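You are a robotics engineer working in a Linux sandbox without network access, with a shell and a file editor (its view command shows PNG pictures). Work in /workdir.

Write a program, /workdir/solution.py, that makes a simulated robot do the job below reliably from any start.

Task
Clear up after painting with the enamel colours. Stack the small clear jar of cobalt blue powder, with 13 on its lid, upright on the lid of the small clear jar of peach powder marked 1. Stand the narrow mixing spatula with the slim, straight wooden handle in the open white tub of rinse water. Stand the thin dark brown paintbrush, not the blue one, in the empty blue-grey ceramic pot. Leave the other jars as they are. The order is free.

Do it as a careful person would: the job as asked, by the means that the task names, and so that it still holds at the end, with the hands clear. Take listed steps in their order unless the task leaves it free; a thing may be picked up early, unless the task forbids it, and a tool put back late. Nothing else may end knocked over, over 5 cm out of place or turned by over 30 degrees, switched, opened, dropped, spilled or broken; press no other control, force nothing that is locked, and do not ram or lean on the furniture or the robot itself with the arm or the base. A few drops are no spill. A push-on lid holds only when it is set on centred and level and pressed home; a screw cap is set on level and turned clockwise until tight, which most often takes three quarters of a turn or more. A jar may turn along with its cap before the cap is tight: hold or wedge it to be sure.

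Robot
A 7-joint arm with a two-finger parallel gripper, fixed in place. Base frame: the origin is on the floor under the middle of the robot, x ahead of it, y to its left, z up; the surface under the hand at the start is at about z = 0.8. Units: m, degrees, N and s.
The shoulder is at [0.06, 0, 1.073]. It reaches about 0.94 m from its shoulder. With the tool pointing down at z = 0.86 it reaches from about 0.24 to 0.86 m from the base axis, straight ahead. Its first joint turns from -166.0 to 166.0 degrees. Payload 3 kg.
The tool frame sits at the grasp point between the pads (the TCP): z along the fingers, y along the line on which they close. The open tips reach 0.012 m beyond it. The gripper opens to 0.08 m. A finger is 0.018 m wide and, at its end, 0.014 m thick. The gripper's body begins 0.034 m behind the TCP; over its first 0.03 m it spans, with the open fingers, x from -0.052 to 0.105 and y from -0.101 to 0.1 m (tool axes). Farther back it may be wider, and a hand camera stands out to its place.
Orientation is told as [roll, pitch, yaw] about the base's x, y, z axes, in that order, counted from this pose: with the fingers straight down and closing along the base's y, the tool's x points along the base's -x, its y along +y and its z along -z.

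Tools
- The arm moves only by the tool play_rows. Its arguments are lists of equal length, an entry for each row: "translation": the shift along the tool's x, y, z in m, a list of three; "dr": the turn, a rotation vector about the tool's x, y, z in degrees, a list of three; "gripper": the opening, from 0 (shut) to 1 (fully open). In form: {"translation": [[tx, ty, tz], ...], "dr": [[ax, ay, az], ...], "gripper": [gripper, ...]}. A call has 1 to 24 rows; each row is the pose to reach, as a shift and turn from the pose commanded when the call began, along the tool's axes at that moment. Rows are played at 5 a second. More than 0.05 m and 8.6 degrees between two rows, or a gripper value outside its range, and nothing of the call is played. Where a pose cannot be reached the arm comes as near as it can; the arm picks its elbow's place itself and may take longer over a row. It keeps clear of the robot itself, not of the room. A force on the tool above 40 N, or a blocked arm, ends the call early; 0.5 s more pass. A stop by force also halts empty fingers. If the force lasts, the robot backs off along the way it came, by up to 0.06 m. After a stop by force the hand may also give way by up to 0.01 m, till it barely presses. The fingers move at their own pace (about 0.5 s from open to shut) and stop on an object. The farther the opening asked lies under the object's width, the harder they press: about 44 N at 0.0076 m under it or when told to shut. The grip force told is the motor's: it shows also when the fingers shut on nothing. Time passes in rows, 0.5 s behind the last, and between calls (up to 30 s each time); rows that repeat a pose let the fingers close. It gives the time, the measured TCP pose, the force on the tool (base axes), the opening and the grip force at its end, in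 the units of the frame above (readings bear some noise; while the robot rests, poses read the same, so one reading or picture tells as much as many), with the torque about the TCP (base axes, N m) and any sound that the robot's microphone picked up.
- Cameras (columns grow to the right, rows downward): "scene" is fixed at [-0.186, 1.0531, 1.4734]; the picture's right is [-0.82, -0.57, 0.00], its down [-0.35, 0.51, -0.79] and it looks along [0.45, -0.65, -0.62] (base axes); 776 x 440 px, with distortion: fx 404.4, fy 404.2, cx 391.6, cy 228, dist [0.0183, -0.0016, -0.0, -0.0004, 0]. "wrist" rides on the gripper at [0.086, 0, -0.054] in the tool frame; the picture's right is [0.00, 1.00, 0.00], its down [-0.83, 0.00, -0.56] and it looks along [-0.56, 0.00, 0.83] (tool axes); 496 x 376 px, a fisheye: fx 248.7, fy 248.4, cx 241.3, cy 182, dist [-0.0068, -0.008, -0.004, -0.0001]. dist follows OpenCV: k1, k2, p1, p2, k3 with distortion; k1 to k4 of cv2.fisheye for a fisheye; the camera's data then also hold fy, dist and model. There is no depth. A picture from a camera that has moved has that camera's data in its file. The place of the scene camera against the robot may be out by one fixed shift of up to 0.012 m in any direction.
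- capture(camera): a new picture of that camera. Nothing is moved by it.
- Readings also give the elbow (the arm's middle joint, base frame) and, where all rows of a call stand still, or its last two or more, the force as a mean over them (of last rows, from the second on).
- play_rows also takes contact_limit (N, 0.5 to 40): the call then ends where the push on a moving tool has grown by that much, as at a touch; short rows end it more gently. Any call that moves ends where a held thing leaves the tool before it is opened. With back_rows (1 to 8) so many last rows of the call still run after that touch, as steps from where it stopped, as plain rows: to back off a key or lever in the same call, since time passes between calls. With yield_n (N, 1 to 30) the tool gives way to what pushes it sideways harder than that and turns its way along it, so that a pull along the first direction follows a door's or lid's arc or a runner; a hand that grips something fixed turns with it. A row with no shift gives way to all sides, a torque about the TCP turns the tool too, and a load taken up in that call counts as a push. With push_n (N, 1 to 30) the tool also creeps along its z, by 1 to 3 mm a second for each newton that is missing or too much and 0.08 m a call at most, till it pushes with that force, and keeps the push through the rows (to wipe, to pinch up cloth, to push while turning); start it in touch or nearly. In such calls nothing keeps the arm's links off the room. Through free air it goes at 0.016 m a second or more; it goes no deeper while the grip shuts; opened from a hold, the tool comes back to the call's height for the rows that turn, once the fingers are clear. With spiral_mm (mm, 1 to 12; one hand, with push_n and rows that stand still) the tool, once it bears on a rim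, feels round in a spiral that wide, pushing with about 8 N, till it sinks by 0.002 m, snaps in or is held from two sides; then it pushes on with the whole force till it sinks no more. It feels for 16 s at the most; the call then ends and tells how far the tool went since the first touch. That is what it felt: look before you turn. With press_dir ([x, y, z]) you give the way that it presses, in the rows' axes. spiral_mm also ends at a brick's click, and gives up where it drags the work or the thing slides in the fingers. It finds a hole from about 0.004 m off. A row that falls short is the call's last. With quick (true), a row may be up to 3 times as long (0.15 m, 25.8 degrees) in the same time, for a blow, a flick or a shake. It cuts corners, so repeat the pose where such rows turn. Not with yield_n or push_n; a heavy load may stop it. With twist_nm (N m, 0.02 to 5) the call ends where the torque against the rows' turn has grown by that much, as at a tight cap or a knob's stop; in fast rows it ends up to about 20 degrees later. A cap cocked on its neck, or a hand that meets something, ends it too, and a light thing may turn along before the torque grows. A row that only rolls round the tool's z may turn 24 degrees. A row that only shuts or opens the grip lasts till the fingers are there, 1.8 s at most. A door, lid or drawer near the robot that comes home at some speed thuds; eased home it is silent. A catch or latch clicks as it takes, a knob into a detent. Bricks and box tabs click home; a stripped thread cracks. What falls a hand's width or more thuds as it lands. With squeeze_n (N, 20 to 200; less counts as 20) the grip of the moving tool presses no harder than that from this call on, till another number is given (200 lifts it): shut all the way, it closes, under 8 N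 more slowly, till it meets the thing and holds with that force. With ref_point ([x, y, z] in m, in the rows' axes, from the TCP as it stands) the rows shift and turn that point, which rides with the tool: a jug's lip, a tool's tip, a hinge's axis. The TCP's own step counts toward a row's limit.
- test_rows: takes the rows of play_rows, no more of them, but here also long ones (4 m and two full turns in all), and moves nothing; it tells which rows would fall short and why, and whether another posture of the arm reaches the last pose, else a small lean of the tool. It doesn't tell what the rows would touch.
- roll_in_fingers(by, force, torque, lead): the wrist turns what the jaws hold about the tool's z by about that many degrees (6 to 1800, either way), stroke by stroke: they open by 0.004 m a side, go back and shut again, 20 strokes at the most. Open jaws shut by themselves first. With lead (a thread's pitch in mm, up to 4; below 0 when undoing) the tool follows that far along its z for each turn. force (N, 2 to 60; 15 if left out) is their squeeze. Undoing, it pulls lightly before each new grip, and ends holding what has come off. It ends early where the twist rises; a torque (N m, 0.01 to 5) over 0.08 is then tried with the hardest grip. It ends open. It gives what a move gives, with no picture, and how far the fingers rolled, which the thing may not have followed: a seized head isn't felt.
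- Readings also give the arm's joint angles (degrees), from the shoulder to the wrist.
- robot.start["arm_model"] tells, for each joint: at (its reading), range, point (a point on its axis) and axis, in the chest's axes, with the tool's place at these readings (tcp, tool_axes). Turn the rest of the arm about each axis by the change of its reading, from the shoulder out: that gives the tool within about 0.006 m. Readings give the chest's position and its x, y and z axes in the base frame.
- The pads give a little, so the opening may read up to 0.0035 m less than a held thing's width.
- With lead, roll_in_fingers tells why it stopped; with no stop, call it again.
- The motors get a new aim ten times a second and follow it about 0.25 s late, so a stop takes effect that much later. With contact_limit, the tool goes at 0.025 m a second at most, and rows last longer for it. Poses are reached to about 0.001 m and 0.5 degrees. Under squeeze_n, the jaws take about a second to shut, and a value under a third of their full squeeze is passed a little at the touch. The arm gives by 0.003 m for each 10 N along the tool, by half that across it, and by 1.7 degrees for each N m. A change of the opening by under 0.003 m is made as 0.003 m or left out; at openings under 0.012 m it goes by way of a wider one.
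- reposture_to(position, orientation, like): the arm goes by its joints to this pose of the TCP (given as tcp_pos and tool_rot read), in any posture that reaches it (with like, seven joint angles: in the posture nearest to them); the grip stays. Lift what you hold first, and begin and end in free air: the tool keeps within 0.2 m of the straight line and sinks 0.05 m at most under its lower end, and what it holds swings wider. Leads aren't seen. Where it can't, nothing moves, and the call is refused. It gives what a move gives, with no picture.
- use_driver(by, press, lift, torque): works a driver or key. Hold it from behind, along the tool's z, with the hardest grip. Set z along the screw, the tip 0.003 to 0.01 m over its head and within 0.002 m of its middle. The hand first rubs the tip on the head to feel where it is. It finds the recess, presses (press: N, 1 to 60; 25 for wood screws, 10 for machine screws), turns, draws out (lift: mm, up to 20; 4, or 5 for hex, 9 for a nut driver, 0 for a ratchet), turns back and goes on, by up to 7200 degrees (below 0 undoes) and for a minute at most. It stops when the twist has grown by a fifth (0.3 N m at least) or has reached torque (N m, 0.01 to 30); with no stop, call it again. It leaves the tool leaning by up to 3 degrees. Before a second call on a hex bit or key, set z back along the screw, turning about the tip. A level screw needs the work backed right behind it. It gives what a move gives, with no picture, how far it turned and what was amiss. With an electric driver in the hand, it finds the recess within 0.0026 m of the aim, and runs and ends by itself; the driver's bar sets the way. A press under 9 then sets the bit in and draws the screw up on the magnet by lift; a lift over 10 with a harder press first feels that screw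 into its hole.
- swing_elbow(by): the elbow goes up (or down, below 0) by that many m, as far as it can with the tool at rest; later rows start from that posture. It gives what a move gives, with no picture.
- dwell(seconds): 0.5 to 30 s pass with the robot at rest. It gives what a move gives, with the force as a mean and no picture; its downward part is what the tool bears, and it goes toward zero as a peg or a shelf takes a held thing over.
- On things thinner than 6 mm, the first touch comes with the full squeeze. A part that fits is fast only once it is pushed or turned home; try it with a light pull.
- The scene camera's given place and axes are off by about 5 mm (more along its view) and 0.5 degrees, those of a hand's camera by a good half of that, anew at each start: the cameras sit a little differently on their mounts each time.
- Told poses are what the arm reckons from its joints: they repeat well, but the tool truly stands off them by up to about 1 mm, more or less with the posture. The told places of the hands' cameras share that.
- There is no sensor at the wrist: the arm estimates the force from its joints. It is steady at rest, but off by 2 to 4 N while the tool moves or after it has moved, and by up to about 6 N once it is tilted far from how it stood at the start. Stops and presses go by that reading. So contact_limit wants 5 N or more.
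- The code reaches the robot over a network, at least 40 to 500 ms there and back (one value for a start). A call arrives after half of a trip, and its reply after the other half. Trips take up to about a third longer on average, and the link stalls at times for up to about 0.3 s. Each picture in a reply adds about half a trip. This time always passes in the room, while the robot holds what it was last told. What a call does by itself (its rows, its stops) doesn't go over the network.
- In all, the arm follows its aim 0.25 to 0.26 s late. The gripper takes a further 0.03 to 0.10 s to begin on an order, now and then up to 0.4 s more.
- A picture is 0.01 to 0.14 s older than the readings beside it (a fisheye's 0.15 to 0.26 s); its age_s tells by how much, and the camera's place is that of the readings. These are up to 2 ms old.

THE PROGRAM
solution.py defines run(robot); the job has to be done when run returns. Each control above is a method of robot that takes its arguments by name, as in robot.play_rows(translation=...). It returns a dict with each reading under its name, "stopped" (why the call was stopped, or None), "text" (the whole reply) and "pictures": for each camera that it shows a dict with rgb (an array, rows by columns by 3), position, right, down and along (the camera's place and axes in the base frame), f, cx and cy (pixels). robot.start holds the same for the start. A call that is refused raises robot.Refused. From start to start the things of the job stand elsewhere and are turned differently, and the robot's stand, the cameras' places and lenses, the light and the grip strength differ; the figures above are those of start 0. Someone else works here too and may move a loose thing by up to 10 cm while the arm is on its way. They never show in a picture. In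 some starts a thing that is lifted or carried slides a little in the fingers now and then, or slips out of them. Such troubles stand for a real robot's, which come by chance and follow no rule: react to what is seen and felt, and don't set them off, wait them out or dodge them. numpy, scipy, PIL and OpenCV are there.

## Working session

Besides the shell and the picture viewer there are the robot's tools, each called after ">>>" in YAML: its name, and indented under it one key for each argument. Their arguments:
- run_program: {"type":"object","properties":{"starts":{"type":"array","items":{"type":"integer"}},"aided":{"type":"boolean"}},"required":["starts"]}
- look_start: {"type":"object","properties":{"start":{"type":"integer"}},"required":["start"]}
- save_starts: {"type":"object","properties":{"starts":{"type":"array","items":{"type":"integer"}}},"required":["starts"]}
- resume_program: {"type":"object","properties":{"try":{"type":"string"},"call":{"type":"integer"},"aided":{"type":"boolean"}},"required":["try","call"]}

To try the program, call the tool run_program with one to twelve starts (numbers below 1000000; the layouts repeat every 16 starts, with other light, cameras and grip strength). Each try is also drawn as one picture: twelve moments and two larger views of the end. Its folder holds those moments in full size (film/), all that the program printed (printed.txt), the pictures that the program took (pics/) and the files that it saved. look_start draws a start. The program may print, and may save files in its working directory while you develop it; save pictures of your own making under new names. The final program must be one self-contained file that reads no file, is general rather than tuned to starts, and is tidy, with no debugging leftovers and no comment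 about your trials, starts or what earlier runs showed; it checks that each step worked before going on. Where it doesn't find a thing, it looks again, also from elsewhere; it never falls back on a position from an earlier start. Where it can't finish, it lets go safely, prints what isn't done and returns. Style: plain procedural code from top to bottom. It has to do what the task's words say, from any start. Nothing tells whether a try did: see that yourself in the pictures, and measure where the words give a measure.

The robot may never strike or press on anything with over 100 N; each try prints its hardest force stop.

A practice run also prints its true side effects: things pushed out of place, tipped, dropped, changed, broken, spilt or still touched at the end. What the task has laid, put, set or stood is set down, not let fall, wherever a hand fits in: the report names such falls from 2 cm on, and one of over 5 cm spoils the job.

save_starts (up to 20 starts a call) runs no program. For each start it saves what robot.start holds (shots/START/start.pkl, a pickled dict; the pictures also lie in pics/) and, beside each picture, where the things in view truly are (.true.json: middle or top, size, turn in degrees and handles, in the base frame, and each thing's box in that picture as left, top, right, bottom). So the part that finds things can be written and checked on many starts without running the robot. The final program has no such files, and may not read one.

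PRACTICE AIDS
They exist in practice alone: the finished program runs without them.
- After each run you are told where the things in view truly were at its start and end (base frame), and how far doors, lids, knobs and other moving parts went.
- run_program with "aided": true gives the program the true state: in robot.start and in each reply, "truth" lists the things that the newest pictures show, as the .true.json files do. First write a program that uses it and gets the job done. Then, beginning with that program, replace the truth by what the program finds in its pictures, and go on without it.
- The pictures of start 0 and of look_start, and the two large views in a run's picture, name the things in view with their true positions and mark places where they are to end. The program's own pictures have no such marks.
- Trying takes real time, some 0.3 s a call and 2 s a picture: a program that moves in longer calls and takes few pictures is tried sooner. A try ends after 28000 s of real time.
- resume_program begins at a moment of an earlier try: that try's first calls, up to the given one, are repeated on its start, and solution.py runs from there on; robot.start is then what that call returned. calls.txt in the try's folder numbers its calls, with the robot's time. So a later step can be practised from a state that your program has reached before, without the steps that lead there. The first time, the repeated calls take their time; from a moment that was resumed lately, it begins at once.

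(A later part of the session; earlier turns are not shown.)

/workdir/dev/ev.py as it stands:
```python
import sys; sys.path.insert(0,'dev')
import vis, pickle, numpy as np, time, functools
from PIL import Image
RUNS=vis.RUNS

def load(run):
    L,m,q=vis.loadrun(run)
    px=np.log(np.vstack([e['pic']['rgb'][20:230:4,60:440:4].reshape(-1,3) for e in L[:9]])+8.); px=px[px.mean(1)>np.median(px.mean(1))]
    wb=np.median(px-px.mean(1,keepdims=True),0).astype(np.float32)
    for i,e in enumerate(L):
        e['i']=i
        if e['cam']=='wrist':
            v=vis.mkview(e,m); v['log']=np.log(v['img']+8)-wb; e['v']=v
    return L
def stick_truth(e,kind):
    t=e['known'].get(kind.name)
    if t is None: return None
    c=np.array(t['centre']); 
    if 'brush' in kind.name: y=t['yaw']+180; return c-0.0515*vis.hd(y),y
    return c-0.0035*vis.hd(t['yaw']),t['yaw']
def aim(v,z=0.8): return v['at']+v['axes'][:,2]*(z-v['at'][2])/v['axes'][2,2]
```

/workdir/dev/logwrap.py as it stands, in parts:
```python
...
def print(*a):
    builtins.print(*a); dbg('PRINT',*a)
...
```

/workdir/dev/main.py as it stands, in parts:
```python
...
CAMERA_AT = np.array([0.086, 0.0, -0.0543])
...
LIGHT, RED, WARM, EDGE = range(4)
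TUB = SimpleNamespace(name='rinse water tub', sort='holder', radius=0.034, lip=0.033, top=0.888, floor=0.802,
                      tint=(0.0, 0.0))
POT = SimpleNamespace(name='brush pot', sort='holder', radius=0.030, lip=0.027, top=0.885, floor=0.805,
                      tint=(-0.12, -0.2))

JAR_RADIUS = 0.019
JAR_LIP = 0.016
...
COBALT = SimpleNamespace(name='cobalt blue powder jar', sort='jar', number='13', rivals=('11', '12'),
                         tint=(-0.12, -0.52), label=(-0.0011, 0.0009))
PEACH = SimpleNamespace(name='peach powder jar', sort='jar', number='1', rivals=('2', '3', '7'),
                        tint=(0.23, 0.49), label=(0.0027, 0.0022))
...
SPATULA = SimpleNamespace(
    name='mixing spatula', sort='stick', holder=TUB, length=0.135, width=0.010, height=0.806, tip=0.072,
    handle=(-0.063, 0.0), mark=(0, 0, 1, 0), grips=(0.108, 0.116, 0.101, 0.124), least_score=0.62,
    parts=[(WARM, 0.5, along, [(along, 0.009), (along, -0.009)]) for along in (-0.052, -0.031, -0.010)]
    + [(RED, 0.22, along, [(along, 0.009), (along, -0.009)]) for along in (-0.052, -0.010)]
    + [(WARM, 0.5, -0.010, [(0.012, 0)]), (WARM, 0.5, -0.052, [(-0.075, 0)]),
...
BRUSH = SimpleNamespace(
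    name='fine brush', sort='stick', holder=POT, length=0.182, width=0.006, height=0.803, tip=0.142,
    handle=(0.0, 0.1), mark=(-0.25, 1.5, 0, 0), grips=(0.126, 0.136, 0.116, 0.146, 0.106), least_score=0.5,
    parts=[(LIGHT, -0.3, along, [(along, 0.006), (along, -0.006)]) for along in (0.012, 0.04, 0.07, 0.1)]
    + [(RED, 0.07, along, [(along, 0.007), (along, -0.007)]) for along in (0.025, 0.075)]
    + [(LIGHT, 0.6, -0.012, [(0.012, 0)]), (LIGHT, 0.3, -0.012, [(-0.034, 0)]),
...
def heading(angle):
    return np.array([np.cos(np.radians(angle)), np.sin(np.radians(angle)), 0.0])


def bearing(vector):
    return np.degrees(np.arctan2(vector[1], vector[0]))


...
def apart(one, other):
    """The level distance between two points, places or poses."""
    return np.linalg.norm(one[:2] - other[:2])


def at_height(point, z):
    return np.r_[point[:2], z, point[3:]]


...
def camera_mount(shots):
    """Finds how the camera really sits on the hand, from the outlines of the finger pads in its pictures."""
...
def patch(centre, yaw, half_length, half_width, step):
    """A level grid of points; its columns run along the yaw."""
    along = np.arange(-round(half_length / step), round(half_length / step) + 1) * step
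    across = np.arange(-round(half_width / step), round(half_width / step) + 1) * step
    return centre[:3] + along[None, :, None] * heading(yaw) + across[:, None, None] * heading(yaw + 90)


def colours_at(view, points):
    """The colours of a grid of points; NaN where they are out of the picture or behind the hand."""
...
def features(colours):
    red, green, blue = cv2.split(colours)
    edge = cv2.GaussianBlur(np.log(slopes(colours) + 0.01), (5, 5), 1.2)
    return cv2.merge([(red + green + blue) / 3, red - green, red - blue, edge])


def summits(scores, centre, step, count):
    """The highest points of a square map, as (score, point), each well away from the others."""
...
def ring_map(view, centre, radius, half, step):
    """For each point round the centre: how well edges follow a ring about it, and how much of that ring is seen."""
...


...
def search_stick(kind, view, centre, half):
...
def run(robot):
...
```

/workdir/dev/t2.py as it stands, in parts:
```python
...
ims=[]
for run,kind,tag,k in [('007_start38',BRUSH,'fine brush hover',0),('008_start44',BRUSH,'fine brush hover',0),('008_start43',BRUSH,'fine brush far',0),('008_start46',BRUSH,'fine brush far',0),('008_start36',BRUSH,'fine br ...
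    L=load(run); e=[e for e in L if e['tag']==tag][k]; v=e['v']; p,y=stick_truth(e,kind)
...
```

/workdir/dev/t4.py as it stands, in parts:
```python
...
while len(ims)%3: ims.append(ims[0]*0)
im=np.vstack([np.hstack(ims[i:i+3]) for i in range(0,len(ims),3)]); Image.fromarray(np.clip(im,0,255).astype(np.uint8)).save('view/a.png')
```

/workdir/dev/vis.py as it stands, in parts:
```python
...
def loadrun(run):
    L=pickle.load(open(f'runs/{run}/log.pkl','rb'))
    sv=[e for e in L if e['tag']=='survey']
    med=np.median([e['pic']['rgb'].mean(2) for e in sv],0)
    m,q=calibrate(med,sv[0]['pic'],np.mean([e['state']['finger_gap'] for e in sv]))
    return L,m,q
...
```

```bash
    for score, top in summits(ring_map(view, centre, kind.lip, 0.13, 0.001)[0], centre, 0.001, 2):
        if score > 0.6:
            wall = [[top + radius * heading(side) for side in range(0, 360, 10)] for radius in kind.lip + np.r_[-0.002, 0]]
            tint = np.nanmedian(features(colours_at(view, np.array(wall)))[..., RED:EDGE], (0, 1))
            if np.linalg.norm(tint - kind.tint) < 0.12:
                return top
    return None


def powder_map(kind, view, centre, half):
    """For each point round the centre: how much of the jar's colour lies about it, and whether it is seen."""
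    chart = features(colours_at(view, patch(centre, 0, half, half, 0.002)))
    likeness = np.exp(-np.sum(((chart[..., RED:EDGE] - kind.tint) / [0.06, 0.13]) ** 2, -1))
    return ndimage.gaussian_filter(np.nan_to_num(likeness), 4), np.isfinite(likeness)


def spot_jar(kind, views):
    centre = at_height(SHOULDER, TABLE + JAR_HEIGHT)
    rings = blend([ring_map(view, centre, JAR_LIP, 0.95, 0.002) for view in views])
    powder = blend([powder_map(kind, view, at_height(centre, TABLE + POWDER), 0.95) for view in views])
    scores = np.tanh(powder / 0.25) * ndimage.maximum_filter(rings, 7) ** 2
    return [point for score, point in summits(scores, centre, 0.002, 4) if score > 0.01]


def label_picture(number):
    """A white label with a number and some of the lid round it, at 0.4 mm to the pixel."""
    canvas = np.full((160, 220), 0.35, np.float32)
    canvas[21:139, 19:201] = 1
    for i, digit in enumerate(number):
        stroke = 10 * (np.array(DIGITS[digit]) + [5.9 * (i - (len(number) - 1) / 2), 0]) + [110, 80]
        cv2.polylines(canvas, [stroke.round().astype(np.int32)], False, 0, 14)
    return cv2.resize(cv2.GaussianBlur(canvas, (0, 0), 4), None, fx=0.25, fy=0.25, interpolation=cv2.INTER_AREA)


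def read_lid(kind, view, guesses):
    """Fits the jar's label near the guesses. Gives the middle of the lid if the label bears the right number."""
    label = label_picture(kind.number)
    fits = []
    for guess, yaw in itertools.product(guesses, range(0, 360, 4)):
        chart = np.nan_to_num(np.exp(colours_at(view, patch(guess, yaw, 0.024, 0.021, 0.0004))).min(-1), nan=100)
        chart = np.minimum(chart, np.percentile(chart, 92))
        match = cv2.matchTemplate(chart, label, cv2.TM_CCOEFF_NORMED)
        _, score, _, (column, row) = cv2.minMaxLoc(match)
        offset = 0.0004 * ([column, row] - (np.array(match.shape[::-1]) - 1) / 2) - kind.label
        lid = guess + offset @ [heading(yaw), heading(yaw + 90)]
        fits.append((score, lid, chart[row + 8:row + 32, column + 8:column + 47]))
    score, lid, digits = max(fits, key=lambda fit: fit[0])
    own, *others = [cv2.matchTemplate(digits, label_picture(number)[10:30, 10:45], cv2.TM_CCOEFF_NORMED).max()
                    for number in (kind.number, *kind.rivals)]
    return lid if score > 0.6 and own > max(0.85, *others) else None


def find_jar(kind, view, guess):
    """Finds the jar, be it on the table or on another jar."""
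    centre = at_height(guess, TABLE + POWDER)
    for amount, spot in summits(powder_map(kind, view, centre, 0.13)[0], centre, 0.002, 2):
        if amount > 0.12:
            sight = (view['at'] - spot) / (view['at'] - spot)[2]
            lid = read_lid(kind, view, [at_height(spot + foot * sight, TABLE + foot + JAR_HEIGHT) for foot in (0, JAR_HEIGHT)])
            if lid is not None:
                return lid
    return None


def neighbours(views, lid):
    """Where the jars next to this one stand, as offsets from it."""
    scores = np.mean([ring_map(view, lid, JAR_LIP, 0.06, 0.001)[0] for view in views], 0)
    rings = [point for score, point in summits(scores, lid, 0.001, 7) if score > 0.33]
    own = next((point for point in rings if apart(point, lid) < 0.005), lid)
    return [point - own for point in rings if apart(point, own) > 0.03]


# ---------------------------------------------------------------- finding sticks

def search_stick(kind, view, centre, half):
    """Tries the stick's parts at every place and yaw round the centre. Gives the best score, joint and yaw."""
    step, rim = 0.0015, 70
    centre = at_height(centre[:3], kind.height)
    chart = features(colours_at(view, patch(centre, 0, half + rim * step, half + rim * step, step)))
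    size = len(chart)

    def shifted(layer, along, across):
        row, column = rim + round(across / step), rim + round(along / step)
        return layer[row:row + size - 2 * rim, column:column + size - 2 * rim]

    fits = []
    for yaw in range(0, 360, 2):
        turned = cv2.warpAffine(chart, cv2.getRotationMatrix2D(((size - 1) / 2,) * 2, yaw, 1), (size, size))
        layers = cv2.split(cv2.filter2D(turned, -1, np.outer([1, 2, 1], np.ones(11)) / 44))
        shares = np.tanh([np.minimum.reduce([(shifted(layers[feature], along, 0) - shifted(layers[feature], *other)) / contrast
                                             for other in others])
                          for feature, contrast, along, others in kind.parts])
        scores = np.nan_to_num(np.fmin.reduce(shares) + np.nansum(shares, 0) / len(shares)) / 2 - 0.15 * np.isnan(shares).sum(0)
        (score, offset), = summits(scores, np.zeros(3), step, 1)
        fits.append((score, centre + offset[:2] @ [heading(yaw), heading(yaw + 90)], yaw))
    return max(fits, key=lambda fit: fit[0])


def peak(profile):
    """How far the top of a profile lies from its middle, in samples and fractions of one."""
    top = int(np.argmax(profile[1:-1])) + 1
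    before, at, after = profile[top - 1:top + 2]
    return top + np.clip((after - before) / (2 * (2 * at - before - after) + 1e-9), -0.5, 0.5) - (len(profile) - 1) / 2


def strip_of(view, joint, yaw, start, end, half_width):
    middle = joint + (start + end) / 2 * heading(yaw)
    strip = features(colours_at(view, patch(middle, yaw, (end - start) / 2, half_width, 0.0005)))
    return np.ma.masked_invalid(strip).filled(np.nan_to_num(np.nanmedian(strip, (0, 1))))


def align_stick(kind, view, joint, yaw):
    """Refines a stick's line on its handle, and its joint along that line."""
    half = round(kind.width / 0.001)
    bar = np.r_[-np.ones(half), np.ones(2 * half + 1), -np.ones(half)]
    start, end = kind.handle[0] + 0.004, kind.handle[1] - 0.004
    for _ in range(2):
        pieces = np.array_split(strip_of(view, joint, yaw, start, end, kind.width + 0.007) @ kind.mark, 5, axis=1)
        offsets = [0.0005 * peak(np.correlate(piece.mean(1), bar)) for piece in pieces]
        slope, offset = np.polyfit(start + (end - start) * np.linspace(0.1, 0.9, 5), offsets, 1)
        joint, yaw = joint + offset * heading(yaw + 90), yaw + np.degrees(slope)
    line = np.sign(start + end) * strip_of(view, joint, yaw, -0.02, 0.02, 0.001).mean(0) @ kind.mark
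    return joint + 0.0005 * peak(np.correlate(line, np.r_[-np.ones(10), 0, np.ones(10)])) * heading(yaw), yaw


def blade_evidence(view, joint, yaw):
    """How clearly the edges of a blade run on from this end of the spatula's handle."""
    light = strip_of(view, joint, yaw, 0.006, 0.068, 0.012)[..., LIGHT]
    edges = cv2.blur(np.abs(np.gradient(light, axis=0)), (21, 1)) + 0.003
    return np.median(np.log(edges[14:35].max(0) / np.r_[edges[:10], edges[-10:]].max(0)))


def stick_place(kind, joint, yaw):
    return np.r_[joint + (kind.tip - kind.length / 2) * heading(yaw), joint + kind.tip * heading(yaw)]


def spot_stick(kind, views):
    fits = []
    for view in views:
        sight = view['axes'][:, 2]
        fits.append(search_stick(kind, view, view['at'] + sight * (TABLE - view['at'][2]) / sight[2] / 2, 0.26))
    return [stick_place(kind, joint, yaw) for score, joint, yaw in sorted(fits, key=lambda fit: -fit[0])
            if score > kind.least_score - 0.15]


def find_stick(kind, view, guess):
    score, joint, yaw = search_stick(kind, view, guess, 0.16)
    if score < kind.least_score:
        return None
    joint, yaw = align_stick(kind, view, joint, yaw)
    if kind is SPATULA:
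        other_end = align_stick(kind, view, joint + kind.handle[0] * heading(yaw), yaw + 180)
        joint, yaw = max((joint, yaw), other_end, key=lambda end: blade_evidence(view, *end))
    return stick_place(kind, joint, yaw)


def free_widths(view, point, yaw, half):
    """The bare table to the right and left of a stick that takes up half to each side of a point."""
    rough = np.nan_to_num(slopes(colours_at(view, patch(point, yaw, 0.012, 0.06, 0.001)))).max(1) > 0.08
    first = int(half / 0.001) + 5
    return np.array([0.001 * (first + np.argmax(np.r_[side[first:], True]) + 1) - half for side in (rough[60::-1], rough[60:])])


def standing_evidence(kind, view, top):
    """For many ways of leaning in the holder: how clearly the stick's handle shows where it passes the rim."""
    ways = np.array([[top + (kind.holder.lip - kind.width / 2) * heading(side), UP + lean * heading(side + swerve)]
                     for side in range(0, 360, 4) for lean in np.arange(0.15, 0.8, 0.15) for swerve in range(-60, 61, 15)])
    line = ways[:, :1] + np.linspace(-0.008, 0.02, 8)[:, None] * ways[:, 1:]
    flank = np.cross(line - view['at'], ways[:, 1:])
    flank *= 1.2 * kind.width / np.linalg.norm(flank, axis=-1, keepdims=True)
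    middle, left, right = [features(colours_at(view, line + side * flank)) @ kind.mark for side in (0, 1, -1)]
    return np.nan_to_num(np.percentile(middle - np.maximum(left, right), 25, axis=1))


SPOT = {'holder': spot_holder, 'jar': spot_jar, 'stick': spot_stick}
FIND = {'holder': find_holder, 'jar': find_jar, 'stick': find_stick}


# ---------------------------------------------------------------- moving

def take_reading(job, reply, commanded=None):
    """Notes what the robot reads, and the pose that the next rows count from."""
    job.point = np.array(reply['tcp_pos'])
    job.axes = Rotation.from_euler('xyz', reply['tool_rot'], degrees=True).as_matrix() @ TOOL_DOWN
    job.gap = reply['finger_gap']
    if commanded is None:
        yaw = job.pose[3] + (bearing(job.axes[:, 1]) - 90 - job.pose[3] + 180) % 360 - 180
        job.pose = np.r_[job.point, yaw, np.degrees(np.arctan2(job.axes[2, 0], -job.axes[2, 2]))]
        job.pose_axes = job.axes
    else:
        job.pose, job.pose_axes = commanded, axes_of(*commanded[3:])


def move(job, goal, opening=None, pace=0.03, **limits):
    """Goes straight to a point or pose, by pace in each row. Tells whether it got there."""
    job.opening = job.opening if opening is None else opening
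    goal = np.r_[goal, job.pose[len(goal):]]
    way = goal - job.pose
    count = int(max(np.linalg.norm(way[:3]) / pace, np.linalg.norm(way[3:]) / 7)) + 1
    poses = list(np.linspace(job.pose, goal, count + 1)[1:])
    for first in range(0, count, 23):
        rows = poses[first:first + 23]
        rows.append(rows[-1])
        turns = Rotation.from_matrix([job.pose_axes.T @ axes_of(*row[3:]) for row in rows])
        reply = job.robot.play_rows(translation=((rows - job.pose)[:, :3] @ job.pose_axes).tolist(),
                                    dr=turns.as_rotvec(degrees=True).tolist(),
                                    gripper=[float(job.opening / OPEN)] * len(rows), **limits)
        if reply['stopped'] or 'out of reach' in reply['text']:
            take_reading(job, reply)
            return False
        take_reading(job, reply, rows[-1])
    return True


def shut(job, force):
    move(job, job.pose, 0, squeeze_n=force)
    move(job, job.pose)
    move(job, job.pose)


def rise(job, z):
    if job.pose[2] < min(z, CRUISE) - 0.005:
        move(job, at_height(job.pose, min(z, CRUISE)), pace=0.02)
    if job.pose[2] < z - 0.005:
        move(job, within_reach(at_height(job.pose, z)))


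def travel(job, pose):
    """Goes to a pose in free air: straight if it is near and the way is clear, else over the top of everything."""
    near = apart(pose, job.pose) < 0.15 and abs(pose[3] - job.pose[3]) < 100
    if near and job.pose[2] > 0.9 and clearance_on_way(job, pose) > 0.02:
        return move(job, pose)
    rise(job, HIGH)
    above = within_reach(at_height(pose, max(pose[2], HIGH)))
    ahead = azimuth(above)
    orientation = Rotation.from_matrix(axes_of(*pose[3:]) @ TOOL_DOWN).as_euler('xyz', degrees=True)
    posture = np.array([ahead, 25, 0, 85, 0, 70, np.clip(ahead - pose[3], -200, 110)])
    try:
        reply = job.robot.reposture_to(position=above[:3].tolist(), orientation=orientation.tolist(), like=posture.tolist())
    except job.robot.Refused:
        return False
    take_reading(job, reply, None if reply['stopped'] else above)
    return not reply['stopped'] and move(job, pose)


# ---------------------------------------------------------------- looking

def snapshot(job):
    picture = job.robot.capture(camera='wrist')['pictures']['wrist']
    return dict(picture, tool_at=job.point, tool_axes=job.axes, gap=job.gap)


def look(job):
    return view_of(job, snapshot(job))


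def look_at(job, target, distance, turn):
    """Takes a view of a point from as nearly above as the arm reaches, turned by so much from straight ahead."""
    yaw = azimuth(target) + turn
    sight = CAMERA_AXES @ [0.35 if job.opening == 0 else 0, 0, 1]
    for tilt in range(20, -41, -5):
        pose = make_pose(target[:3] - axes_of(yaw, tilt) @ (CAMERA_AT + distance * sight), yaw, tilt)
        pose[2] = max(pose[2], 0.91)
        if reachable(pose):
            break
    while clearance(job, within_reach(pose)) < 0.035:
        pose[2] += 0.01
    travel(job, within_reach(pose))
    return look(job)


def survey(job, spread, stands):
    """Takes pictures along an arc over the table, by turns from each stand (radius, height, tilt)."""
    shots = []
    for ahead, (radius, z, tilt) in zip(job.aim + np.arange(-spread, spread + 1, 10), itertools.cycle(stands)):
        if travel(job, make_pose(at_height(SHOULDER + radius * heading(ahead), z), ahead, tilt)):
            shots.append(snapshot(job))
    return shots


def note(job, kind, place):
    job.places[kind.name] = place
    if kind.sort == 'holder':
        job.tall[kind.name] = (place, kind.radius)


def close_in(job, kind, guess):
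    """Looks round a guess from several sides, until two views agree on where the thing is."""
    sightings = []
    for count, turn in enumerate((-30, 30, 0, -60, 60)):
        if count == 2 and not sightings:
            break
        view = look_at(job, guess, VIEW_DISTANCE[kind.sort], turn)
        place = FIND[kind.sort](kind, view, guess)
        if place is None:
            continue
        for earlier, earlier_view in sightings:
            if np.linalg.norm(place - earlier) < AGREEMENT[kind.sort]:
                job.close_views = [earlier_view, view]
                return (place + earlier) / 2
        sightings.append((place, view))
        guess = place
    return None


def guesses_for(job, kind):
    """Where to look for a thing: where it last was, where the survey shows it, then where new surveys do."""
    if kind.name in job.places:
        yield job.places[kind.name]
    for search in ((), (65, [(0.66, 1.05, 0), (0.42, 1.06, 20), (0.56, 1.05, 10)]), (105, [(0.45, 1.15, 20), (0.62, 1.12, 0)])):
        if search:
            job.views = [view_of(job, shot) for shot in survey(job, *search)] or job.views
        tried = []
        for guess in SPOT[kind.sort](kind, job.views):
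            if len(tried) < 4 and 0.25 < apart(guess, SHOULDER) < 0.95 and all(apart(guess, other) > 0.03 for other in tried):
                tried.append(guess)
                yield guess


def locate(job, kind):
    for guess in guesses_for(job, kind):
        place = close_in(job, kind, guess)
        if place is not None:
            note(job, kind, place)
            return place
    print(f'The {kind.name} was not found.')
    return None


def look_again(job, kind):
    """Looks for a thing from where the hand is. Tells whether it is still where it was."""
    before = job.places[kind.name]
    place = FIND[kind.sort](kind, look(job), before)
    if place is None:
        return False
    still = np.linalg.norm(place - before) < 1.5 * AGREEMENT[kind.sort]
    if kind.sort == 'stick' or not still:
        note(job, kind, place)
    return still


# ---------------------------------------------------------------- standing a stick in its holder

def plan_stick_grip(job, kind, view):
    """Chooses a grip with room for the hand and the fingers. Gives its pose and the opening to go down with."""
    middle, tip = job.places[kind.name].reshape(2, 3)
    yaw = bearing(tip - middle)
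    grips = np.roll(kind.grips, -job.blocked[kind.name])
    plans = []
    for (rank, grip), skew, tilt in itertools.product(enumerate(grips), range(-40, 41, 8), (15, 25)):
        point = tip - grip * heading(yaw)
        hand_yaw = yaw + 180 + skew
        half = kind.width / 2 + 0.011 * np.tan(np.radians(abs(skew)))
        free = free_widths(view, point, hand_yaw, half)
        right, left = np.where(free < FINGER - 0.002, 0.003, np.clip((free - FINGER - 0.001) / 2.5, 0.0012, 0.005))
        pose = make_pose(at_height(point + (left - right) / 2 * heading(hand_yaw + 90), TABLE + 0.015), hand_yaw, tilt)
        cost = (0.2 * rank + abs(skew) / 8 + 1.5 * (tilt > 15) + 200 * np.maximum(FINGER + 0.007 - free, 0).sum()
                + 1000 * max(0.010 - clearance(job, pose), 0) + 100 * (not reachable(at_height(pose, TABLE + 0.065))))
        plans.append((cost, pose, 2 * half + left + right))
    return min(plans, key=lambda plan: plan[0])[1:]


def holds_stick(job, kind):
    return 0.002 < job.gap < kind.width + 0.003


def take_stick(job, kind):
    """Takes the stick near its upper end. Gives its lower end in the tool's axes, or None if it is not held."""
    pose, _ = plan_stick_grip(job, kind, job.close_views[-1])
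    if not (travel(job, within_reach(at_height(pose, CRUISE))) and look_again(job, kind)):
        return None
    above = look(job)
    pose, _ = plan_stick_grip(job, kind, above)
    move(job, within_reach(at_height(pose, CRUISE)), 0.05)
    if not (move(job, pose[:3] + 0.04 * UP, pace=0.005, contact_limit=10) and look_again(job, kind)):
        return None
    pose, opening = plan_stick_grip(job, kind, above)
    if clearance_on_way(job, at_height(pose, job.pose[2])) < 0.003:
        return None
    move(job, at_height(pose, job.pose[2]), opening, pace=0.01)
    if move(job, pose[:3] + 0.01 * UP, pace=0.005, contact_limit=8):
        move(job, pose[:3] - 0.003 * UP, pace=0.0015, contact_limit=6)
    if job.pose[2] > pose[2] + 0.0025:
        job.blocked[kind.name] += 1
        if job.blocked[kind.name] < 4 or job.pose[2] > pose[2] + 0.03:
            return None
    move(job, job.pose[:3] + 0.0005 * UP)
    shut(job, 200)
    if not holds_stick(job, kind):
        move(job, job.pose, opening)
        return None
    job.origin = job.pose
    tip = job.places[kind.name][3:]
    held = job.pose_axes.T @ (at_height(job.pose[:3] - apart(tip, pose) * heading(job.pose[3]), tip[2]) - job.pose[:3])
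    move(job, job.pose[:3] + 0.025 * UP, pace=0.008)
    move(job, within_reach(at_height(job.pose, CRUISE)), pace=0.02)
    return held if holds_stick(job, kind) else None


def sight_holder(job, kind, yaw):
    """With the stick in hand, makes sure of where its holder stands now."""
    for side in (1, -1):
        top = job.places[kind.holder.name]
        beside = top - 0.04 * heading(yaw) + side * 0.065 * heading(yaw + 90)
        move(job, within_reach(make_pose(at_height(beside, 1.0), yaw, 0)), pace=0.025)
        if not holds_stick(job, kind):
            return False
        if look_again(job, kind.holder):
            return True
    return locate(job, kind.holder) is not None and holds_stick(job, kind)


def insert_stick(job, kind, held, turn, wary):
    """Turns the stick nearly upright and lowers it into its holder. Tells whether its end rests on the bottom."""
    holder = kind.holder
    yaw, tilt = azimuth(job.places[holder.name]) + turn, job.origin[4] - 75
    if not sight_holder(job, kind, yaw):
        return False
    top = job.places[holder.name]

    def end_at(z, back):
        return make_pose(at_height(top, z) - back * heading(yaw) - axes_of(yaw, tilt) @ held, yaw, tilt)

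    over = end_at(holder.top + 0.025, 0.005)
    inside = at_height(end_at(holder.top, 0.008), holder.top + 0.07)
    bottom = end_at(holder.floor, 0.012)
    if move(job, over, pace=0.02) and holds_stick(job, kind) and move(job, inside, pace=0.005, contact_limit=6):
        if not wary or ring_map(look(job), top, holder.lip, 0.008, 0.001)[0].max() > 0.3:
            if move(job, bottom[:3] + 0.012 * UP, pace=0.005, contact_limit=6):
                move(job, bottom[:3] - 0.012 * UP, pace=0.002, contact_limit=6)
            if abs(job.pose[2] - bottom[2]) < 0.018 and holds_stick(job, kind):
                return True
    move(job, at_height(job.pose, over[2] + 0.02), pace=0.01)
    return False


def lay_back(job, opening):
    """Sets what is held down where it was taken from."""
    if job.pose[2] > CRUISE:
        move(job, within_reach(at_height(job.origin, CRUISE + 0.03)), pace=0.02)
    else:
        move(job, at_height(job.origin, job.pose[2]), pace=0.01, contact_limit=8)
    move(job, job.origin[:3] + 0.008 * UP, pace=0.005, contact_limit=8)
    move(job, job.origin[:3] - 0.002 * UP, pace=0.0015, contact_limit=6)
    move(job, job.pose, opening)


def stand_stick(job, kind):
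    """One try at standing a stick in its holder. Tells whether its things were found."""
    if locate(job, kind.holder) is None or locate(job, kind) is None:
        return False
    held = take_stick(job, kind)
    if held is None:
        return True
    for turn, wary in ((60, True), (80, False), (45, False)):
        if insert_stick(job, kind, held, turn, wary):
            move(job, job.pose[:3] + 0.001 * UP)
            move(job, job.pose, 0.04)
            move(job, job.pose[:3] - 0.05 * job.axes[:, 2] + 0.02 * UP, pace=0.02)
            move(job, within_reach(np.r_[at_height(job.pose[:3], HIGH), job.pose[3], -20]))
            top = job.places[kind.holder.name]
            job.tall[kind.name] = (at_height(top, kind.holder.floor + 0.95 * kind.length), 0.45 * kind.length)
            job.places[kind.name] = np.r_[top, top]
            return True
        if not holds_stick(job, kind):
            job.places[kind.name] = np.r_[job.point, job.point] * [1, 1, 0, 1, 1, 0] + np.r_[UP, UP] * kind.height
            return True
    lay_back(job, kind.width + 0.005)
    return True


def stick_stands(job, kind):
    if kind.name not in job.tall:
        return False
    top = job.places[kind.holder.name]
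    views = [look_at(job, top, 0.26, turn) for turn in (-30, 30, 0)]
    if np.median([standing_evidence(kind, view, top) for view in views], 0).max() > 0.25:
        return True
    del job.tall[kind.name]
    return False


# ---------------------------------------------------------------- stacking the jars

def plan_jar_grip(job, lid, base):
    """Chooses the yaw and offset that leave most room for the fingers and the hand, with the base in view."""
    others = np.reshape(neighbours(job.close_views, lid), (-1, 3))
    plans = []
    for yaw, shift in itertools.product(range(0, 360, 2), np.linspace(-0.003, 0.003, 5)):
        pose = make_pose(lid - 0.0045 * UP + shift * heading(yaw), yaw, 0)
        along, across = np.abs((others - shift * heading(yaw)) @ np.transpose([heading(yaw), heading(yaw + 90)])).T
        room = np.hypot(np.maximum(along - 0.009, 0), np.maximum(np.abs(across - 0.031) - FINGER / 2, 0)) - JAR_RADIUS
        cost = (-1000 * room.min(initial=0.008) + 300 * abs(shift) + 1000 * max(0.012 - clearance(job, pose), 0)
                + 0.5 * (heading(yaw) @ (base - lid) > 0) + 0.001 * abs(pose[3] - azimuth(pose) - 45))
        plans.append((cost, pose))
    return min(plans, key=lambda plan: plan[0])[1]


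def holds_jar(job):
    return abs(job.gap - 2 * JAR_RADIUS) < 0.006


def take_jar(job, lid, base):
    """Takes jar 13 and lifts it just over the lids. Gives its foot in the tool's axes, or None if it is not held."""
    pose = plan_jar_grip(job, lid, base)
    pose[3] += (0, 6, -6)[job.blocked[COBALT.name] % 3]
    if not (travel(job, at_height(pose, 0.915)) and move(job, job.pose, 0.06)
            and move(job, pose[:3] + 0.04 * UP, pace=0.005, contact_limit=10) and look_again(job, COBALT)):
        return None
    move(job, job.pose, 0.048)
    if not move(job, pose, pace=0.004, contact_limit=6):
        job.blocked[COBALT.name] += 1
        return None
    shut(job, 25)
    if not holds_jar(job):
        move(job, job.pose, 0.048)
        return None
    job.origin = job.pose
    held = job.pose_axes.T @ (lid - JAR_HEIGHT * UP - job.pose[:3]) * [1, 0, 1]
    move(job, job.pose[:3] + 0.028 * UP, pace=0.006)
    return held if holds_jar(job) else None


def carry_jar(job, pose):
    """Carries the jar to a pose just over the lids, or higher where the hand has to pass something tall."""
    if clearance_on_way(job, pose) < min(0.01, clearance(job, pose) - 0.001):
        move(job, at_height(job.pose, 0.865), pace=0.008)
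        move(job, at_height(pose, 0.865), pace=0.012)
    return move(job, pose, pace=0.005, contact_limit=8) and holds_jar(job)


def sight_base(job):
    """With jar 13 in hand, makes sure of where jar 1 stands now."""
    if look_again(job, PEACH):
        return True
    base = job.places[PEACH.name]
    away = bearing(job.pose[:3] - base)
    poses = [make_pose(at_height(base + 0.07 * heading(yaw), z), yaw, 0)
             for z in (job.pose[2], 0.865) for yaw in away + np.r_[0, 30, -30, 60, -60]]
    return carry_jar(job, max(poses, key=lambda pose: min(clearance(job, pose), 0.012))) and look_again(job, PEACH)


def set_jar_down(job, held):
    """Sets the jar down on jar 1. Tells whether it came to rest at the height of that lid."""
    base = job.places[PEACH.name]
    poses = [make_pose(base - axes_of(yaw, 0) @ held, yaw, 0) for yaw in job.pose[3] + np.arange(-180, 180, 5)]
    pose = max(poses, key=lambda pose: min(clearance(job, pose), 0.02) - 2e-5 * abs(pose[3] - job.pose[3]))
    over = at_height(pose, pose[2] + 0.008)
    if carry_jar(job, over) and not move(job, pose[:3] - 0.008 * UP, pace=0.0015, contact_limit=6):
        return holds_jar(job)
    move(job, at_height(job.pose, over[2] + 0.005), pace=0.005)
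    return False


def stack_jar(job, kind):
    """One try at stacking jar 13 on jar 1. Tells whether both were found."""
    covered = kind.name in job.tall and apart(job.places[kind.name], job.places[PEACH.name]) < JAR_RADIUS
    job.tall.pop(kind.name, None)
    if not covered and locate(job, PEACH) is None:
        return False
    lid = locate(job, kind)
    if lid is None:
        return False
    held = take_jar(job, lid, job.places[PEACH.name])
    if held is None:
        return True
    if sight_base(job) and set_jar_down(job, held):
        move(job, job.pose, 0.044)
        move(job, job.pose[:3] - 0.002 * UP, pace=0.001, contact_limit=6)
        move(job, job.pose, 0.054)
        move(job, job.pose[:3] + 0.03 * UP, pace=0.006)
        job.places[kind.name] = job.places[PEACH.name] + JAR_HEIGHT * UP
        job.tall[kind.name] = (job.places[kind.name], JAR_RADIUS)
    elif holds_jar(job):
        lay_back(job, 0.048)
    return True


def jar_is_stacked(job, kind):
    if kind.name not in job.tall:
        return False
    lid = locate(job, kind)
    return lid is not None and np.linalg.norm(lid - JAR_HEIGHT * UP - job.places[PEACH.name]) < 0.005


# ---------------------------------------------------------------- the job

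def work_at(job, kind, work, is_done):
    """Tries a step until a look shows that it holds."""
    for _ in range(8):
        if is_done(job, kind):
            return True
        found = work(job, kind)
        rise(job, CRUISE)
        move(job, job.pose, OPEN)
        if not found:
            return False
    return is_done(job, kind)


def run(robot):
    job = SimpleNamespace(robot=robot, pose=np.zeros(5), opening=OPEN, places={}, tall={},
                          blocked={kind.name: 0 for kind in (SPATULA, COBALT, BRUSH)})
    take_reading(job, robot.start)

    # The fixed camera is aimed at the work, which tells where to begin the search.
    scene = robot.start['pictures']['scene']
    watched = scene['position'] + scene['along'] * (TABLE - scene['position'][2]) / scene['along'][2]
    job.aim = np.clip(azimuth(watched), -45, 45)
    shots = survey(job, 60, [(0.60, 1.10, 0), (0.47, 1.12, 20)])
    job.mount, job.cast = camera_mount(shots), colour_cast(shots)
    job.views = [view_of(job, shot) for shot in shots]
    locate(job, POT)

    # The brush comes last, as it stands tallest. The second round checks that each step still holds.
    steps = [('stand the spatula in the tub of rinse water', SPATULA, stand_stick, stick_stands),
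             ('stack jar 13 on jar 1', COBALT, stack_jar, jar_is_stacked),
             ('stand the brush in the pot', BRUSH, stand_stick, stick_stands)]
    for _ in range(2):
        left = [words for words, *step in steps if not work_at(job, *step)]
    rise(job, HIGH + 0.05)
    print('Not done: ' + '; '.join(left) + '.' if left else 'All three steps are done and checked.')
E
cat > dev/logwrap2.py <<'E'

def _truth_place(kind):
    t=_T.get(kind.name)
    if t is None: return None
    c=np.array(t['centre'])
    if kind.sort=='stick':
        y=t.get('yaw',0)+(180 if kind is BRUSH else 0); return np.r_[c,c+heading(y)*kind.length/2]
    return at_height(c,t['foot_top_z'][1]+(0.002 if kind.sort=='jar' else 0))
def _wrap_find(f):
    def g(kind,view,guess):
        p=f(kind,view,guess); t=_truth_place(kind)
        dbg('      FIND',kind.name,None if p is None else np.round(p,4),'err',None if p is None or t is None else np.round((p-t)*1000,1))
        if _LOG: _LOG[-1].setdefault('finds',[]).append((kind.name,guess,p))
        return p
    return g
for _k in FIND: FIND[_k]=_wrap_find(FIND[_k])
def _trace(name):
    f=globals()[name]
    def g(*a,**k):
        r=f(*a,**k); dbg('    >>',name,[x.name for x in a if hasattr(x,'name')],np.round(r,4) if isinstance(r,np.ndarray) else r); return r
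    globals()[name]=g
for _n in ('plan_stick_grip','plan_jar_grip','neighbours','take_stick','insert_stick','sight_holder','stick_stands','take_jar','sight_base','set_jar_down','jar_is_stacked','look_again','locate','lay_back'): _trace(_n)
_ss=search_stick
def search_stick(kind,view,centre,half):
    r=_ss(kind,view,centre,half); dbg('      score %.2f'%r[0],np.round(r[1],3),r[2]); return r
_rm=ring_map
def ring_map(view,centre,radius,half,step):
    r=_rm(view,centre,radius,half,step)
    if half<0.2: dbg('      ring %.3f %.2f'%(half,r[0].max()))
    return r
E
sed -i "s/'_run_module_as_main','move'))/'_run_module_as_main','move','g','work_at','<listcomp>','look','snapshot'))/; s/inspect.stack(0)\[2:8\]/inspect.stack(0)[2:12]/; s/-60:\]/-70:]/" dev/logwrap.py
cat > dev/mk.sh <<'E'
cd /workdir; cat dev/main.py dev/logwrap.py dev/logwrap2.py > solution.py; python3 -c "import solution"
E
sh dev/mk.sh; cat dev/summ.py; wc dev/main.py
```

```text
import sys,re,numpy as np
for f in sys.argv[1:]:
    print('==',f); last=None; prev=''; tag=''
    for l in open(f+'/log.txt'):
        l=l.rstrip()
        m=re.match(r'\s+held (.*?) \[(.*?)\]',l)
        if re.match(r'\s*\d+\.\d (play|repos)',l): prev=l
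        if m:
            v=np.array(m.group(2).split(),float)
            if last is None or last[0]!=m.group(1) or np.linalg.norm(v-last[1])>2.5: print('  ',l.strip()[:75],'@',' '.join(prev.split()[:3])[-26:]); last=(m.group(1),v)
        elif '!!' in l and 'changed by as much' in l: pass
        elif 'TIP' in l: print('   TIP',np.round(np.array(l[5:-1].split(),float)*1000))
        elif 'MOVED' in l and re.search(r'0\.8(58|83)\]',l): pass
        elif any(w in l for w in ('!!','MOVED','FAILED','REFUSED','Trace','Error','PRINT','NOTE')): print('  ',l.strip()[:150],'@',' '.join(prev.split()[:3])[-26:]); last=None
  876  5076 40978 dev/main.py
```

```bash
cd /workdir && cat > dev/t8.py <<'E'
from ev import *
from main import *
import collections, multiprocessing as mp
np.set_printoptions(precision=2,suppress=True,linewidth=200)
cv2.setNumThreads(1)
def one(run):
    L=load(run); o=run[9:]+' '; K=L[10]['known']
    shots=[dict(e['pic'],gap=e['state']['finger_gap']) for e in L[:9]]
    at,ax=camera_mount(shots); m=vis.loadrun(run)[1]; o+=f'{(at-CAMERA_AT-m[:3])*1000}'
    for kind in (TUB,POT):
        top=at_height(np.array(K[kind.name]['centre']),kind.top)
        for e in [e for e in L if e['tag']==kind.name][:2]:
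            wall = [[top + radius * heading(side) for side in range(0, 360, 10)] for radius in kind.lip + np.r_[-0.002, 0]]
            o+=str(np.nanmedian(features(colours_at(e['v'], np.array(wall)))[..., RED:EDGE], (0, 1)))
    K=[e for e in L if e['tag']=='13'][-1]['known']; vs=[e['v'] for e in L if e['tag']=='13']
    lid=at_height(np.array(K[COBALT.name]['centre']),0.82); nb=neighbours(vs,lid)
    o+=' nb '+' '.join(f"{np.linalg.norm(n)*1000:.0f}@{(bearing(n)-K[COBALT.name]['yaw']+180)%360-180:.0f}" for n in nb)
    job=SimpleNamespace(close_views=vs,tall={}); p=plan_jar_grip(job,lid,at_height(np.array(K[PEACH.name]['centre']),0.82))
    o+=f" yaw {(p[3]-K[COBALT.name]['yaw']-136.5+180)%360-180:.0f} sh {(p[:3]-lid)@heading(p[3])*1000:.1f}"
    for kind in (SPATULA,BRUSH):
        bad=[]
        for e in L:
            if e['tag'] in ('brush pot','rinse water tub','jars far') :
                p,y=stick_truth(e,kind); c=aim(e['v'])
                s,q,yaw=search_stick(kind,e['v'],c,0.16)
                if np.linalg.norm((q-p)[:2])>0.08: bad.append(s)
        low=[search_stick(kind,e['v'],stick_truth(e,kind)[0],0.03)[0] for e in L if e['tag']==kind.name+' low']
        o+=f' F{max(bad,default=0):.2f} low{min(low):.2f}'
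    return o
with mp.Pool(2) as P:
    for o in P.imap(one,RUNS): print(o,flush=True)
E
time timeout 570 python3 dev/t8.py
```

```text
32 [0. 0. 0.][0.   0.01][-0.01 -0.  ][-0.12 -0.18][-0.12 -0.17] nb 76@-87 37@-80 77@-5 36@-3 58@-40 yaw 2 sh 3.0 F0.51 low0.85 F0.33 low0.69
38 [ 0.  0. -0.][-0.  0.][-0.01 -0.01][-0.11 -0.17][-0.12 -0.17] nb 39@-1 39@-83 58@-41 yaw 2 sh 3.0 F0.52 low0.82 F0.38 low0.60
42 [ 0.  0. -0.][-0.    0.01][-0.01 -0.01][-0.11 -0.16][-0.11 -0.17] nb 78@-86 38@-2 60@-42 42@-81 78@-4 yaw 4 sh 3.0 F0.52 low0.87 F0.35 low0.88
33 [ 0.  0. -0.][-0. -0.][-0.01 -0.01][-0.12 -0.19][-0.11 -0.17] nb 39@-4 41@-82 62@-43 yaw 2 sh 3.0 F0.56 low0.86 F0.43 low0.48
34 [-0.  0. -0.][0.   0.01][-0.01 -0.01][-0.14 -0.22][-0.13 -0.19] nb 39@-84 39@-3 58@-41 yaw -0 sh 3.0 F0.59 low0.46 F0.39 low0.83
35 [ 0.  0. -0.][-0.    0.01][-0.01 -0.01][-0.12 -0.18][-0.11 -0.16] nb 38@-81 39@-3 57@-42 yaw 2 sh 3.0 F0.57 low0.04 F0.46 low0.43
36 [-0. -0.  0.][0.   0.01][-0.  0.][-0.11 -0.16][-0.11 -0.15] nb 36@-3 39@-84 61@-41 yaw 2 sh 3.0 F0.58 low0.81 F0.43 low0.47
37 [-0.  0.  0.][-0.  0.][-0.01 -0.01][-0.11 -0.17][-0.11 -0.16] nb 38@-3 38@-83 57@-43 yaw 2 sh 3.0 F0.56 low0.68 F0.43 low0.49
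39 [-0.  0.  0.][-0.    0.01][-0.01 -0.01][-0.11 -0.16][-0.11 -0.15] nb 38@-84 36@-5 62@-43 yaw 2 sh 3.0 F0.50 low0.57 F0.58 low0.82
40 [-0.  0.  0.][-0.    0.01][-0.01 -0.01][-0.11 -0.15][-0.12 -0.16] nb 79@-86 41@-81 37@-4 77@-6 58@-42 yaw 4 sh 3.0 F0.49 low0.11 F0.37 low0.48
41 [-0. -0. -0.][-0.  0.][-0.01 -0.  ][-0.1  -0.15][-0.12 -0.17] nb 36@-3 41@-80 62@-43 yaw 6 sh 3.0 F0.60 low0.57 F0.48 low0.64
43 [ 0.  0. -0.][0.   0.01][-0. -0.][-0.11 -0.15][-0.11 -0.17] nb 77@-85 59@-42 42@-80 77@-5 37@-2 yaw 6 sh 3.0 F0.54 low0.78 F0.37 low0.52
44 [-0.  0.  0.][-0.  0.][-0.01 -0.01][-0.11 -0.16][-0.11 -0.16] nb 38@-83 39@-3 57@-41 yaw -0 sh 3.0 F0.58 low0.63 F0.39 low0.60
45 [ 0.   -0.   -0.01][0.   0.01][-0.  0.][-0.12 -0.19][-0.12 -0.17] nb 79@-85 39@-3 77@-5 40@-84 58@-41 yaw 0 sh 3.0 F0.59 low0.53 F0.31 low0.49
46 [-0.  0.  0.][0.   0.01][0.   0.01][-0.11 -0.18][-0.11 -0.16] nb 79@-86 77@-5 40@-4 38@-80 59@-41 yaw 0 sh 3.0 F0.59 low0.50 F0.50 low0.69
real	1m40.943s
user	3m2.286s
sys	0m2.711s
```

```bash
cd /workdir && cat > dev/t9.py <<'E'
from ev import *
from main import *
import main
np.set_printoptions(precision=2,suppress=True,linewidth=200)
ims=[]
for run,kind in (('008_start39',BRUSH),('008_start46',BRUSH),('008_start41',BRUSH),('008_start35',BRUSH),('008_start41',SPATULA),('008_start34',SPATULA),('008_start45',SPATULA),('008_start36',SPATULA)):
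    L=load(run); bad=[]
    for e in L:
        if e['tag'] in ('brush pot','rinse water tub','jars far') :
            p,y=stick_truth(e,kind); s,q,yaw=search_stick(kind,e['v'],aim(e['v']),0.16)
            if np.linalg.norm((q-p)[:2])>0.08: bad.append((s,q,yaw,e))
    s,q,yaw,e=max(bad,key=lambda b:b[0]); print(run,s,e['tag'])
    ims.append(np.nan_to_num(np.exp(colours_at(e['v'],patch(q,yaw,0.15,0.03,0.0005)))-8))
im=np.vstack([np.hstack(ims[i:i+2]) for i in range(0,8,2)]); Image.fromarray(np.clip(im*1.3,0,255).astype(np.uint8)).save('view/a.png')
R={}
for run in RUNS:
    L=load(run); K=[e for e in L if e['tag']=='13'][-1]['known']; vs=[e['v'] for e in L if e['tag']=='13']
    lid=at_height(np.array(K[COBALT.name]['centre']),0.82)
    for rad in (0.016,0.017,0.018):
        scores = np.mean([ring_map(view, lid, rad, 0.06, 0.001)[0] for view in vs], 0)
        for blur in (0,1.5):
            rings = [point for score, point in summits(ndimage.gaussian_filter(scores,blur), lid, 0.001, 7) if score > 0.3]
            own = next((point for point in rings if apart(point, lid) < 0.005), lid)
            for nm,o in (('own',own),('lid',lid)):
                nb=[p-o for p in rings if apart(p,o)>0.03]; main.neighbours=lambda *a:nb
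                p=plan_jar_grip(SimpleNamespace(close_views=vs,tall={}),lid,at_height(np.array(K[PEACH.name]['centre']),0.82))
                R.setdefault((rad,blur,nm),[]).append((p[3]-K[COBALT.name]['yaw']-136.5+180)%360-180)
for k,v in R.items(): print(k,np.round(v))
E
time timeout 570 python3 dev/t9.py
```

```text
008_start39 0.5784479737281799 brush pot
008_start46 0.5015885233879089 brush pot
008_start41 0.4796949625015259 brush pot
008_start35 0.459124755859375 brush pot
008_start41 0.597155749797821 rinse water tub
008_start34 0.5939199328422546 rinse water tub
008_start45 0.5878520607948303 rinse water tub
008_start36 0.5790124535560608 rinse water tub
(0.016, 0, 'own') [ 2.  2.  4.  2. -0.  2.  2.  2.  2.  4.  6.  6. -0.  0.  0.]
(0.016, 0, 'lid') [ 2.  2.  4.  2. -0.  2.  2.  2.  2.  4.  6.  6. -0.  0.  0.]
(0.016, 1.5, 'own') [2. 2. 4. 4. 4. 4. 4. 2. 2. 2. 4. 4. 2. 2. 0.]
(0.016, 1.5, 'lid') [2. 2. 4. 2. 4. 4. 2. 2. 2. 2. 4. 4. 2. 2. 0.]
(0.017, 0, 'own') [ 2.  4.  4.  6.  4.  4.  4.  2.  2.  4.  4.  6. -0.  2. -2.]
(0.017, 0, 'lid') [ 2.  4.  4.  6.  4.  4.  4.  2.  2.  4.  4.  6. -0.  2. -2.]
(0.017, 1.5, 'own') [ 2. -0.  4.  2.  4.  4.  4.  2.  2.  4.  4.  4. -0.  0.  0.]
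(0.017, 1.5, 'lid') [ 2. -0.  4.  2.  4.  4.  2.  2.  2.  4.  4.  4. -0.  0.  0.]
(0.018, 0, 'own') [ 2.  4.  6. -0.  4. -0.  4. -0.  2.  2. -0.  2. -0. -2.  0.]
(0.018, 0, 'lid') [ 2.  4.  6. -0.  4. -0.  4. -0.  2.  2. -0.  0. -0. -2.  0.]
(0.018, 1.5, 'own') [ 2.  4.  2. -0.  4.  4.  4.  2. -0.  4.  2.  2. -0.  0.  0.]
(0.018, 1.5, 'lid') [ 2.  4.  2. -0.  4.  4.  4.  2. -0.  4.  2.  2. -0.  0.  0.]
real	0m55.407s
user	1m1.226s
sys	0m3.100s
```

View /workdir/view/a.png

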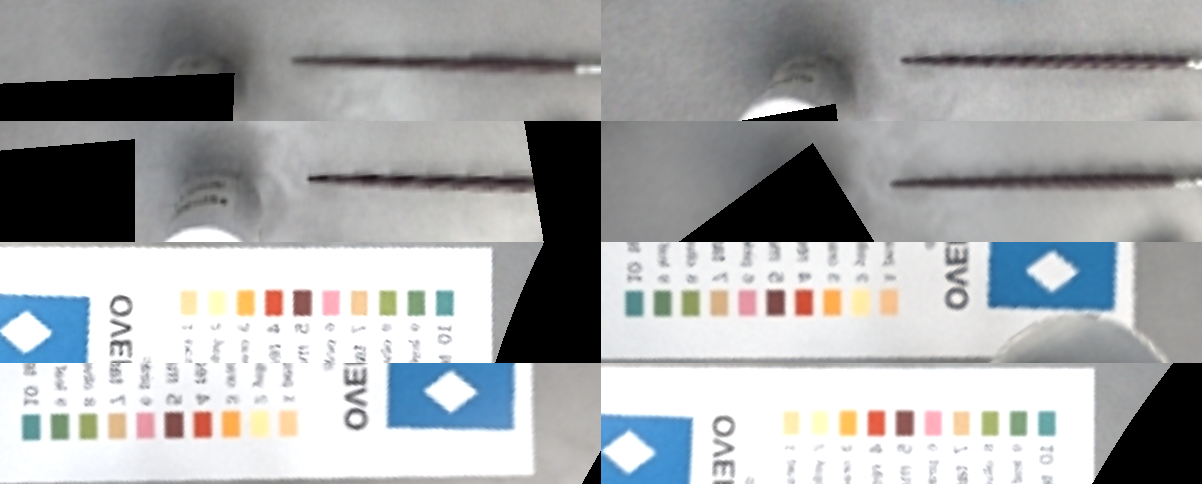

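```bash
cd /workdir && python3 - <<'E'
s=open('dev/main.py').read()
s=s.replace("tint=(-0.12, -0.2))","tint=(-0.115, -0.17))").replace(" least_score=0.62,","").replace(" least_score=0.5,","")
s=s.replace("if score > kind.least_score - 0.15]","if score > 0.45]").replace("if score < kind.least_score:","if score < 0.65:")
s=s.replace('''    scores = np.mean([ring_map(view, lid, JAR_LIP, 0.06, 0.001)[0] for view in views], 0)
    rings = [point for score, point in summits(scores, lid, 0.001, 7) if score > 0.33]
    own = next((point for point in rings if apart(point, lid) < 0.005), lid)
    return [point - own for point in rings if apart(point, own) > 0.03]''','''    scores = np.mean([ring_map(view, lid, JAR_RADIUS - 0.001, 0.06, 0.001)[0] for view in views], 0)
    return [point - lid for score, point in summits(scores, lid, 0.001, 7) if score > 0.3 and apart(point, lid) > 0.03]''')
open('dev/main.py','w').write(s)
E
cat > dev/summ.py <<'E'
import sys,re,numpy as np
V='-v' in sys.argv
for f in [a for a in sys.argv[1:] if a!='-v']:
    print('==',f); last=None; prev=''; sc=[]; errs={}; ring=[]
    for l in open(f+'/log.txt'):
        l=l.rstrip()
        m=re.match(r'\s+held (.*?) \[(.*?)\]',l)
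        if re.match(r'\s*\d+\.\d (play|repos)',l): prev=l
        at='@'+' '.join(prev.split()[:1])+' '+' '.join(prev.split()[2:3])[-30:]
        if m:
            v=np.array(m.group(2).split(),float)
            if last is None or last[0]!=m.group(1): last=(m.group(1),v); V and print('  ',l.strip()[:75],at)
            elif np.linalg.norm(v-last[1])>3: print('   slide',m.group(1),np.round(v-last[1],1),at); last=(m.group(1),v)
        elif '!!' in l and 'changed by as much' in l: pass
        elif 'MOVED' in l and re.search(r'0\.8(5\d|8[23]|29|3)\]',l): pass
        elif l.strip().startswith('score'): s=float(l.split()[1])
        elif l.strip().startswith('ring 0.008'): ring.append(l.split()[-1])
        elif 'FIND' in l:
            n=l.split('FIND')[1].split()[0]; 
            if n in('mixing','fine'): sc.append(s)
            if l.endswith('None'): print('  ',l.strip(),s if n in('mixing','fine') else '',at)
            else:
                e=np.array(l.split('err')[1].strip(' []').split(),float); errs[n]=max(errs.get(n,0),round(float(np.linalg.norm(e[:2])),1))
        elif '>>' in l and l.endswith(('False','None')) and not any(w in l for w in('stick_stands','jar_is_stacked')): print('  ',l.strip(),at)
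        elif any(w in l for w in ('!!','MOVED','REFUSED','Trace','Error','PRINT')): print('  ',l.strip()[:150],at); last=None
    print('   t',prev.split()[0],l,'scores',sc,'ring',ring,errs)
E
sh dev/mk.sh
```

```text
(no output)
```

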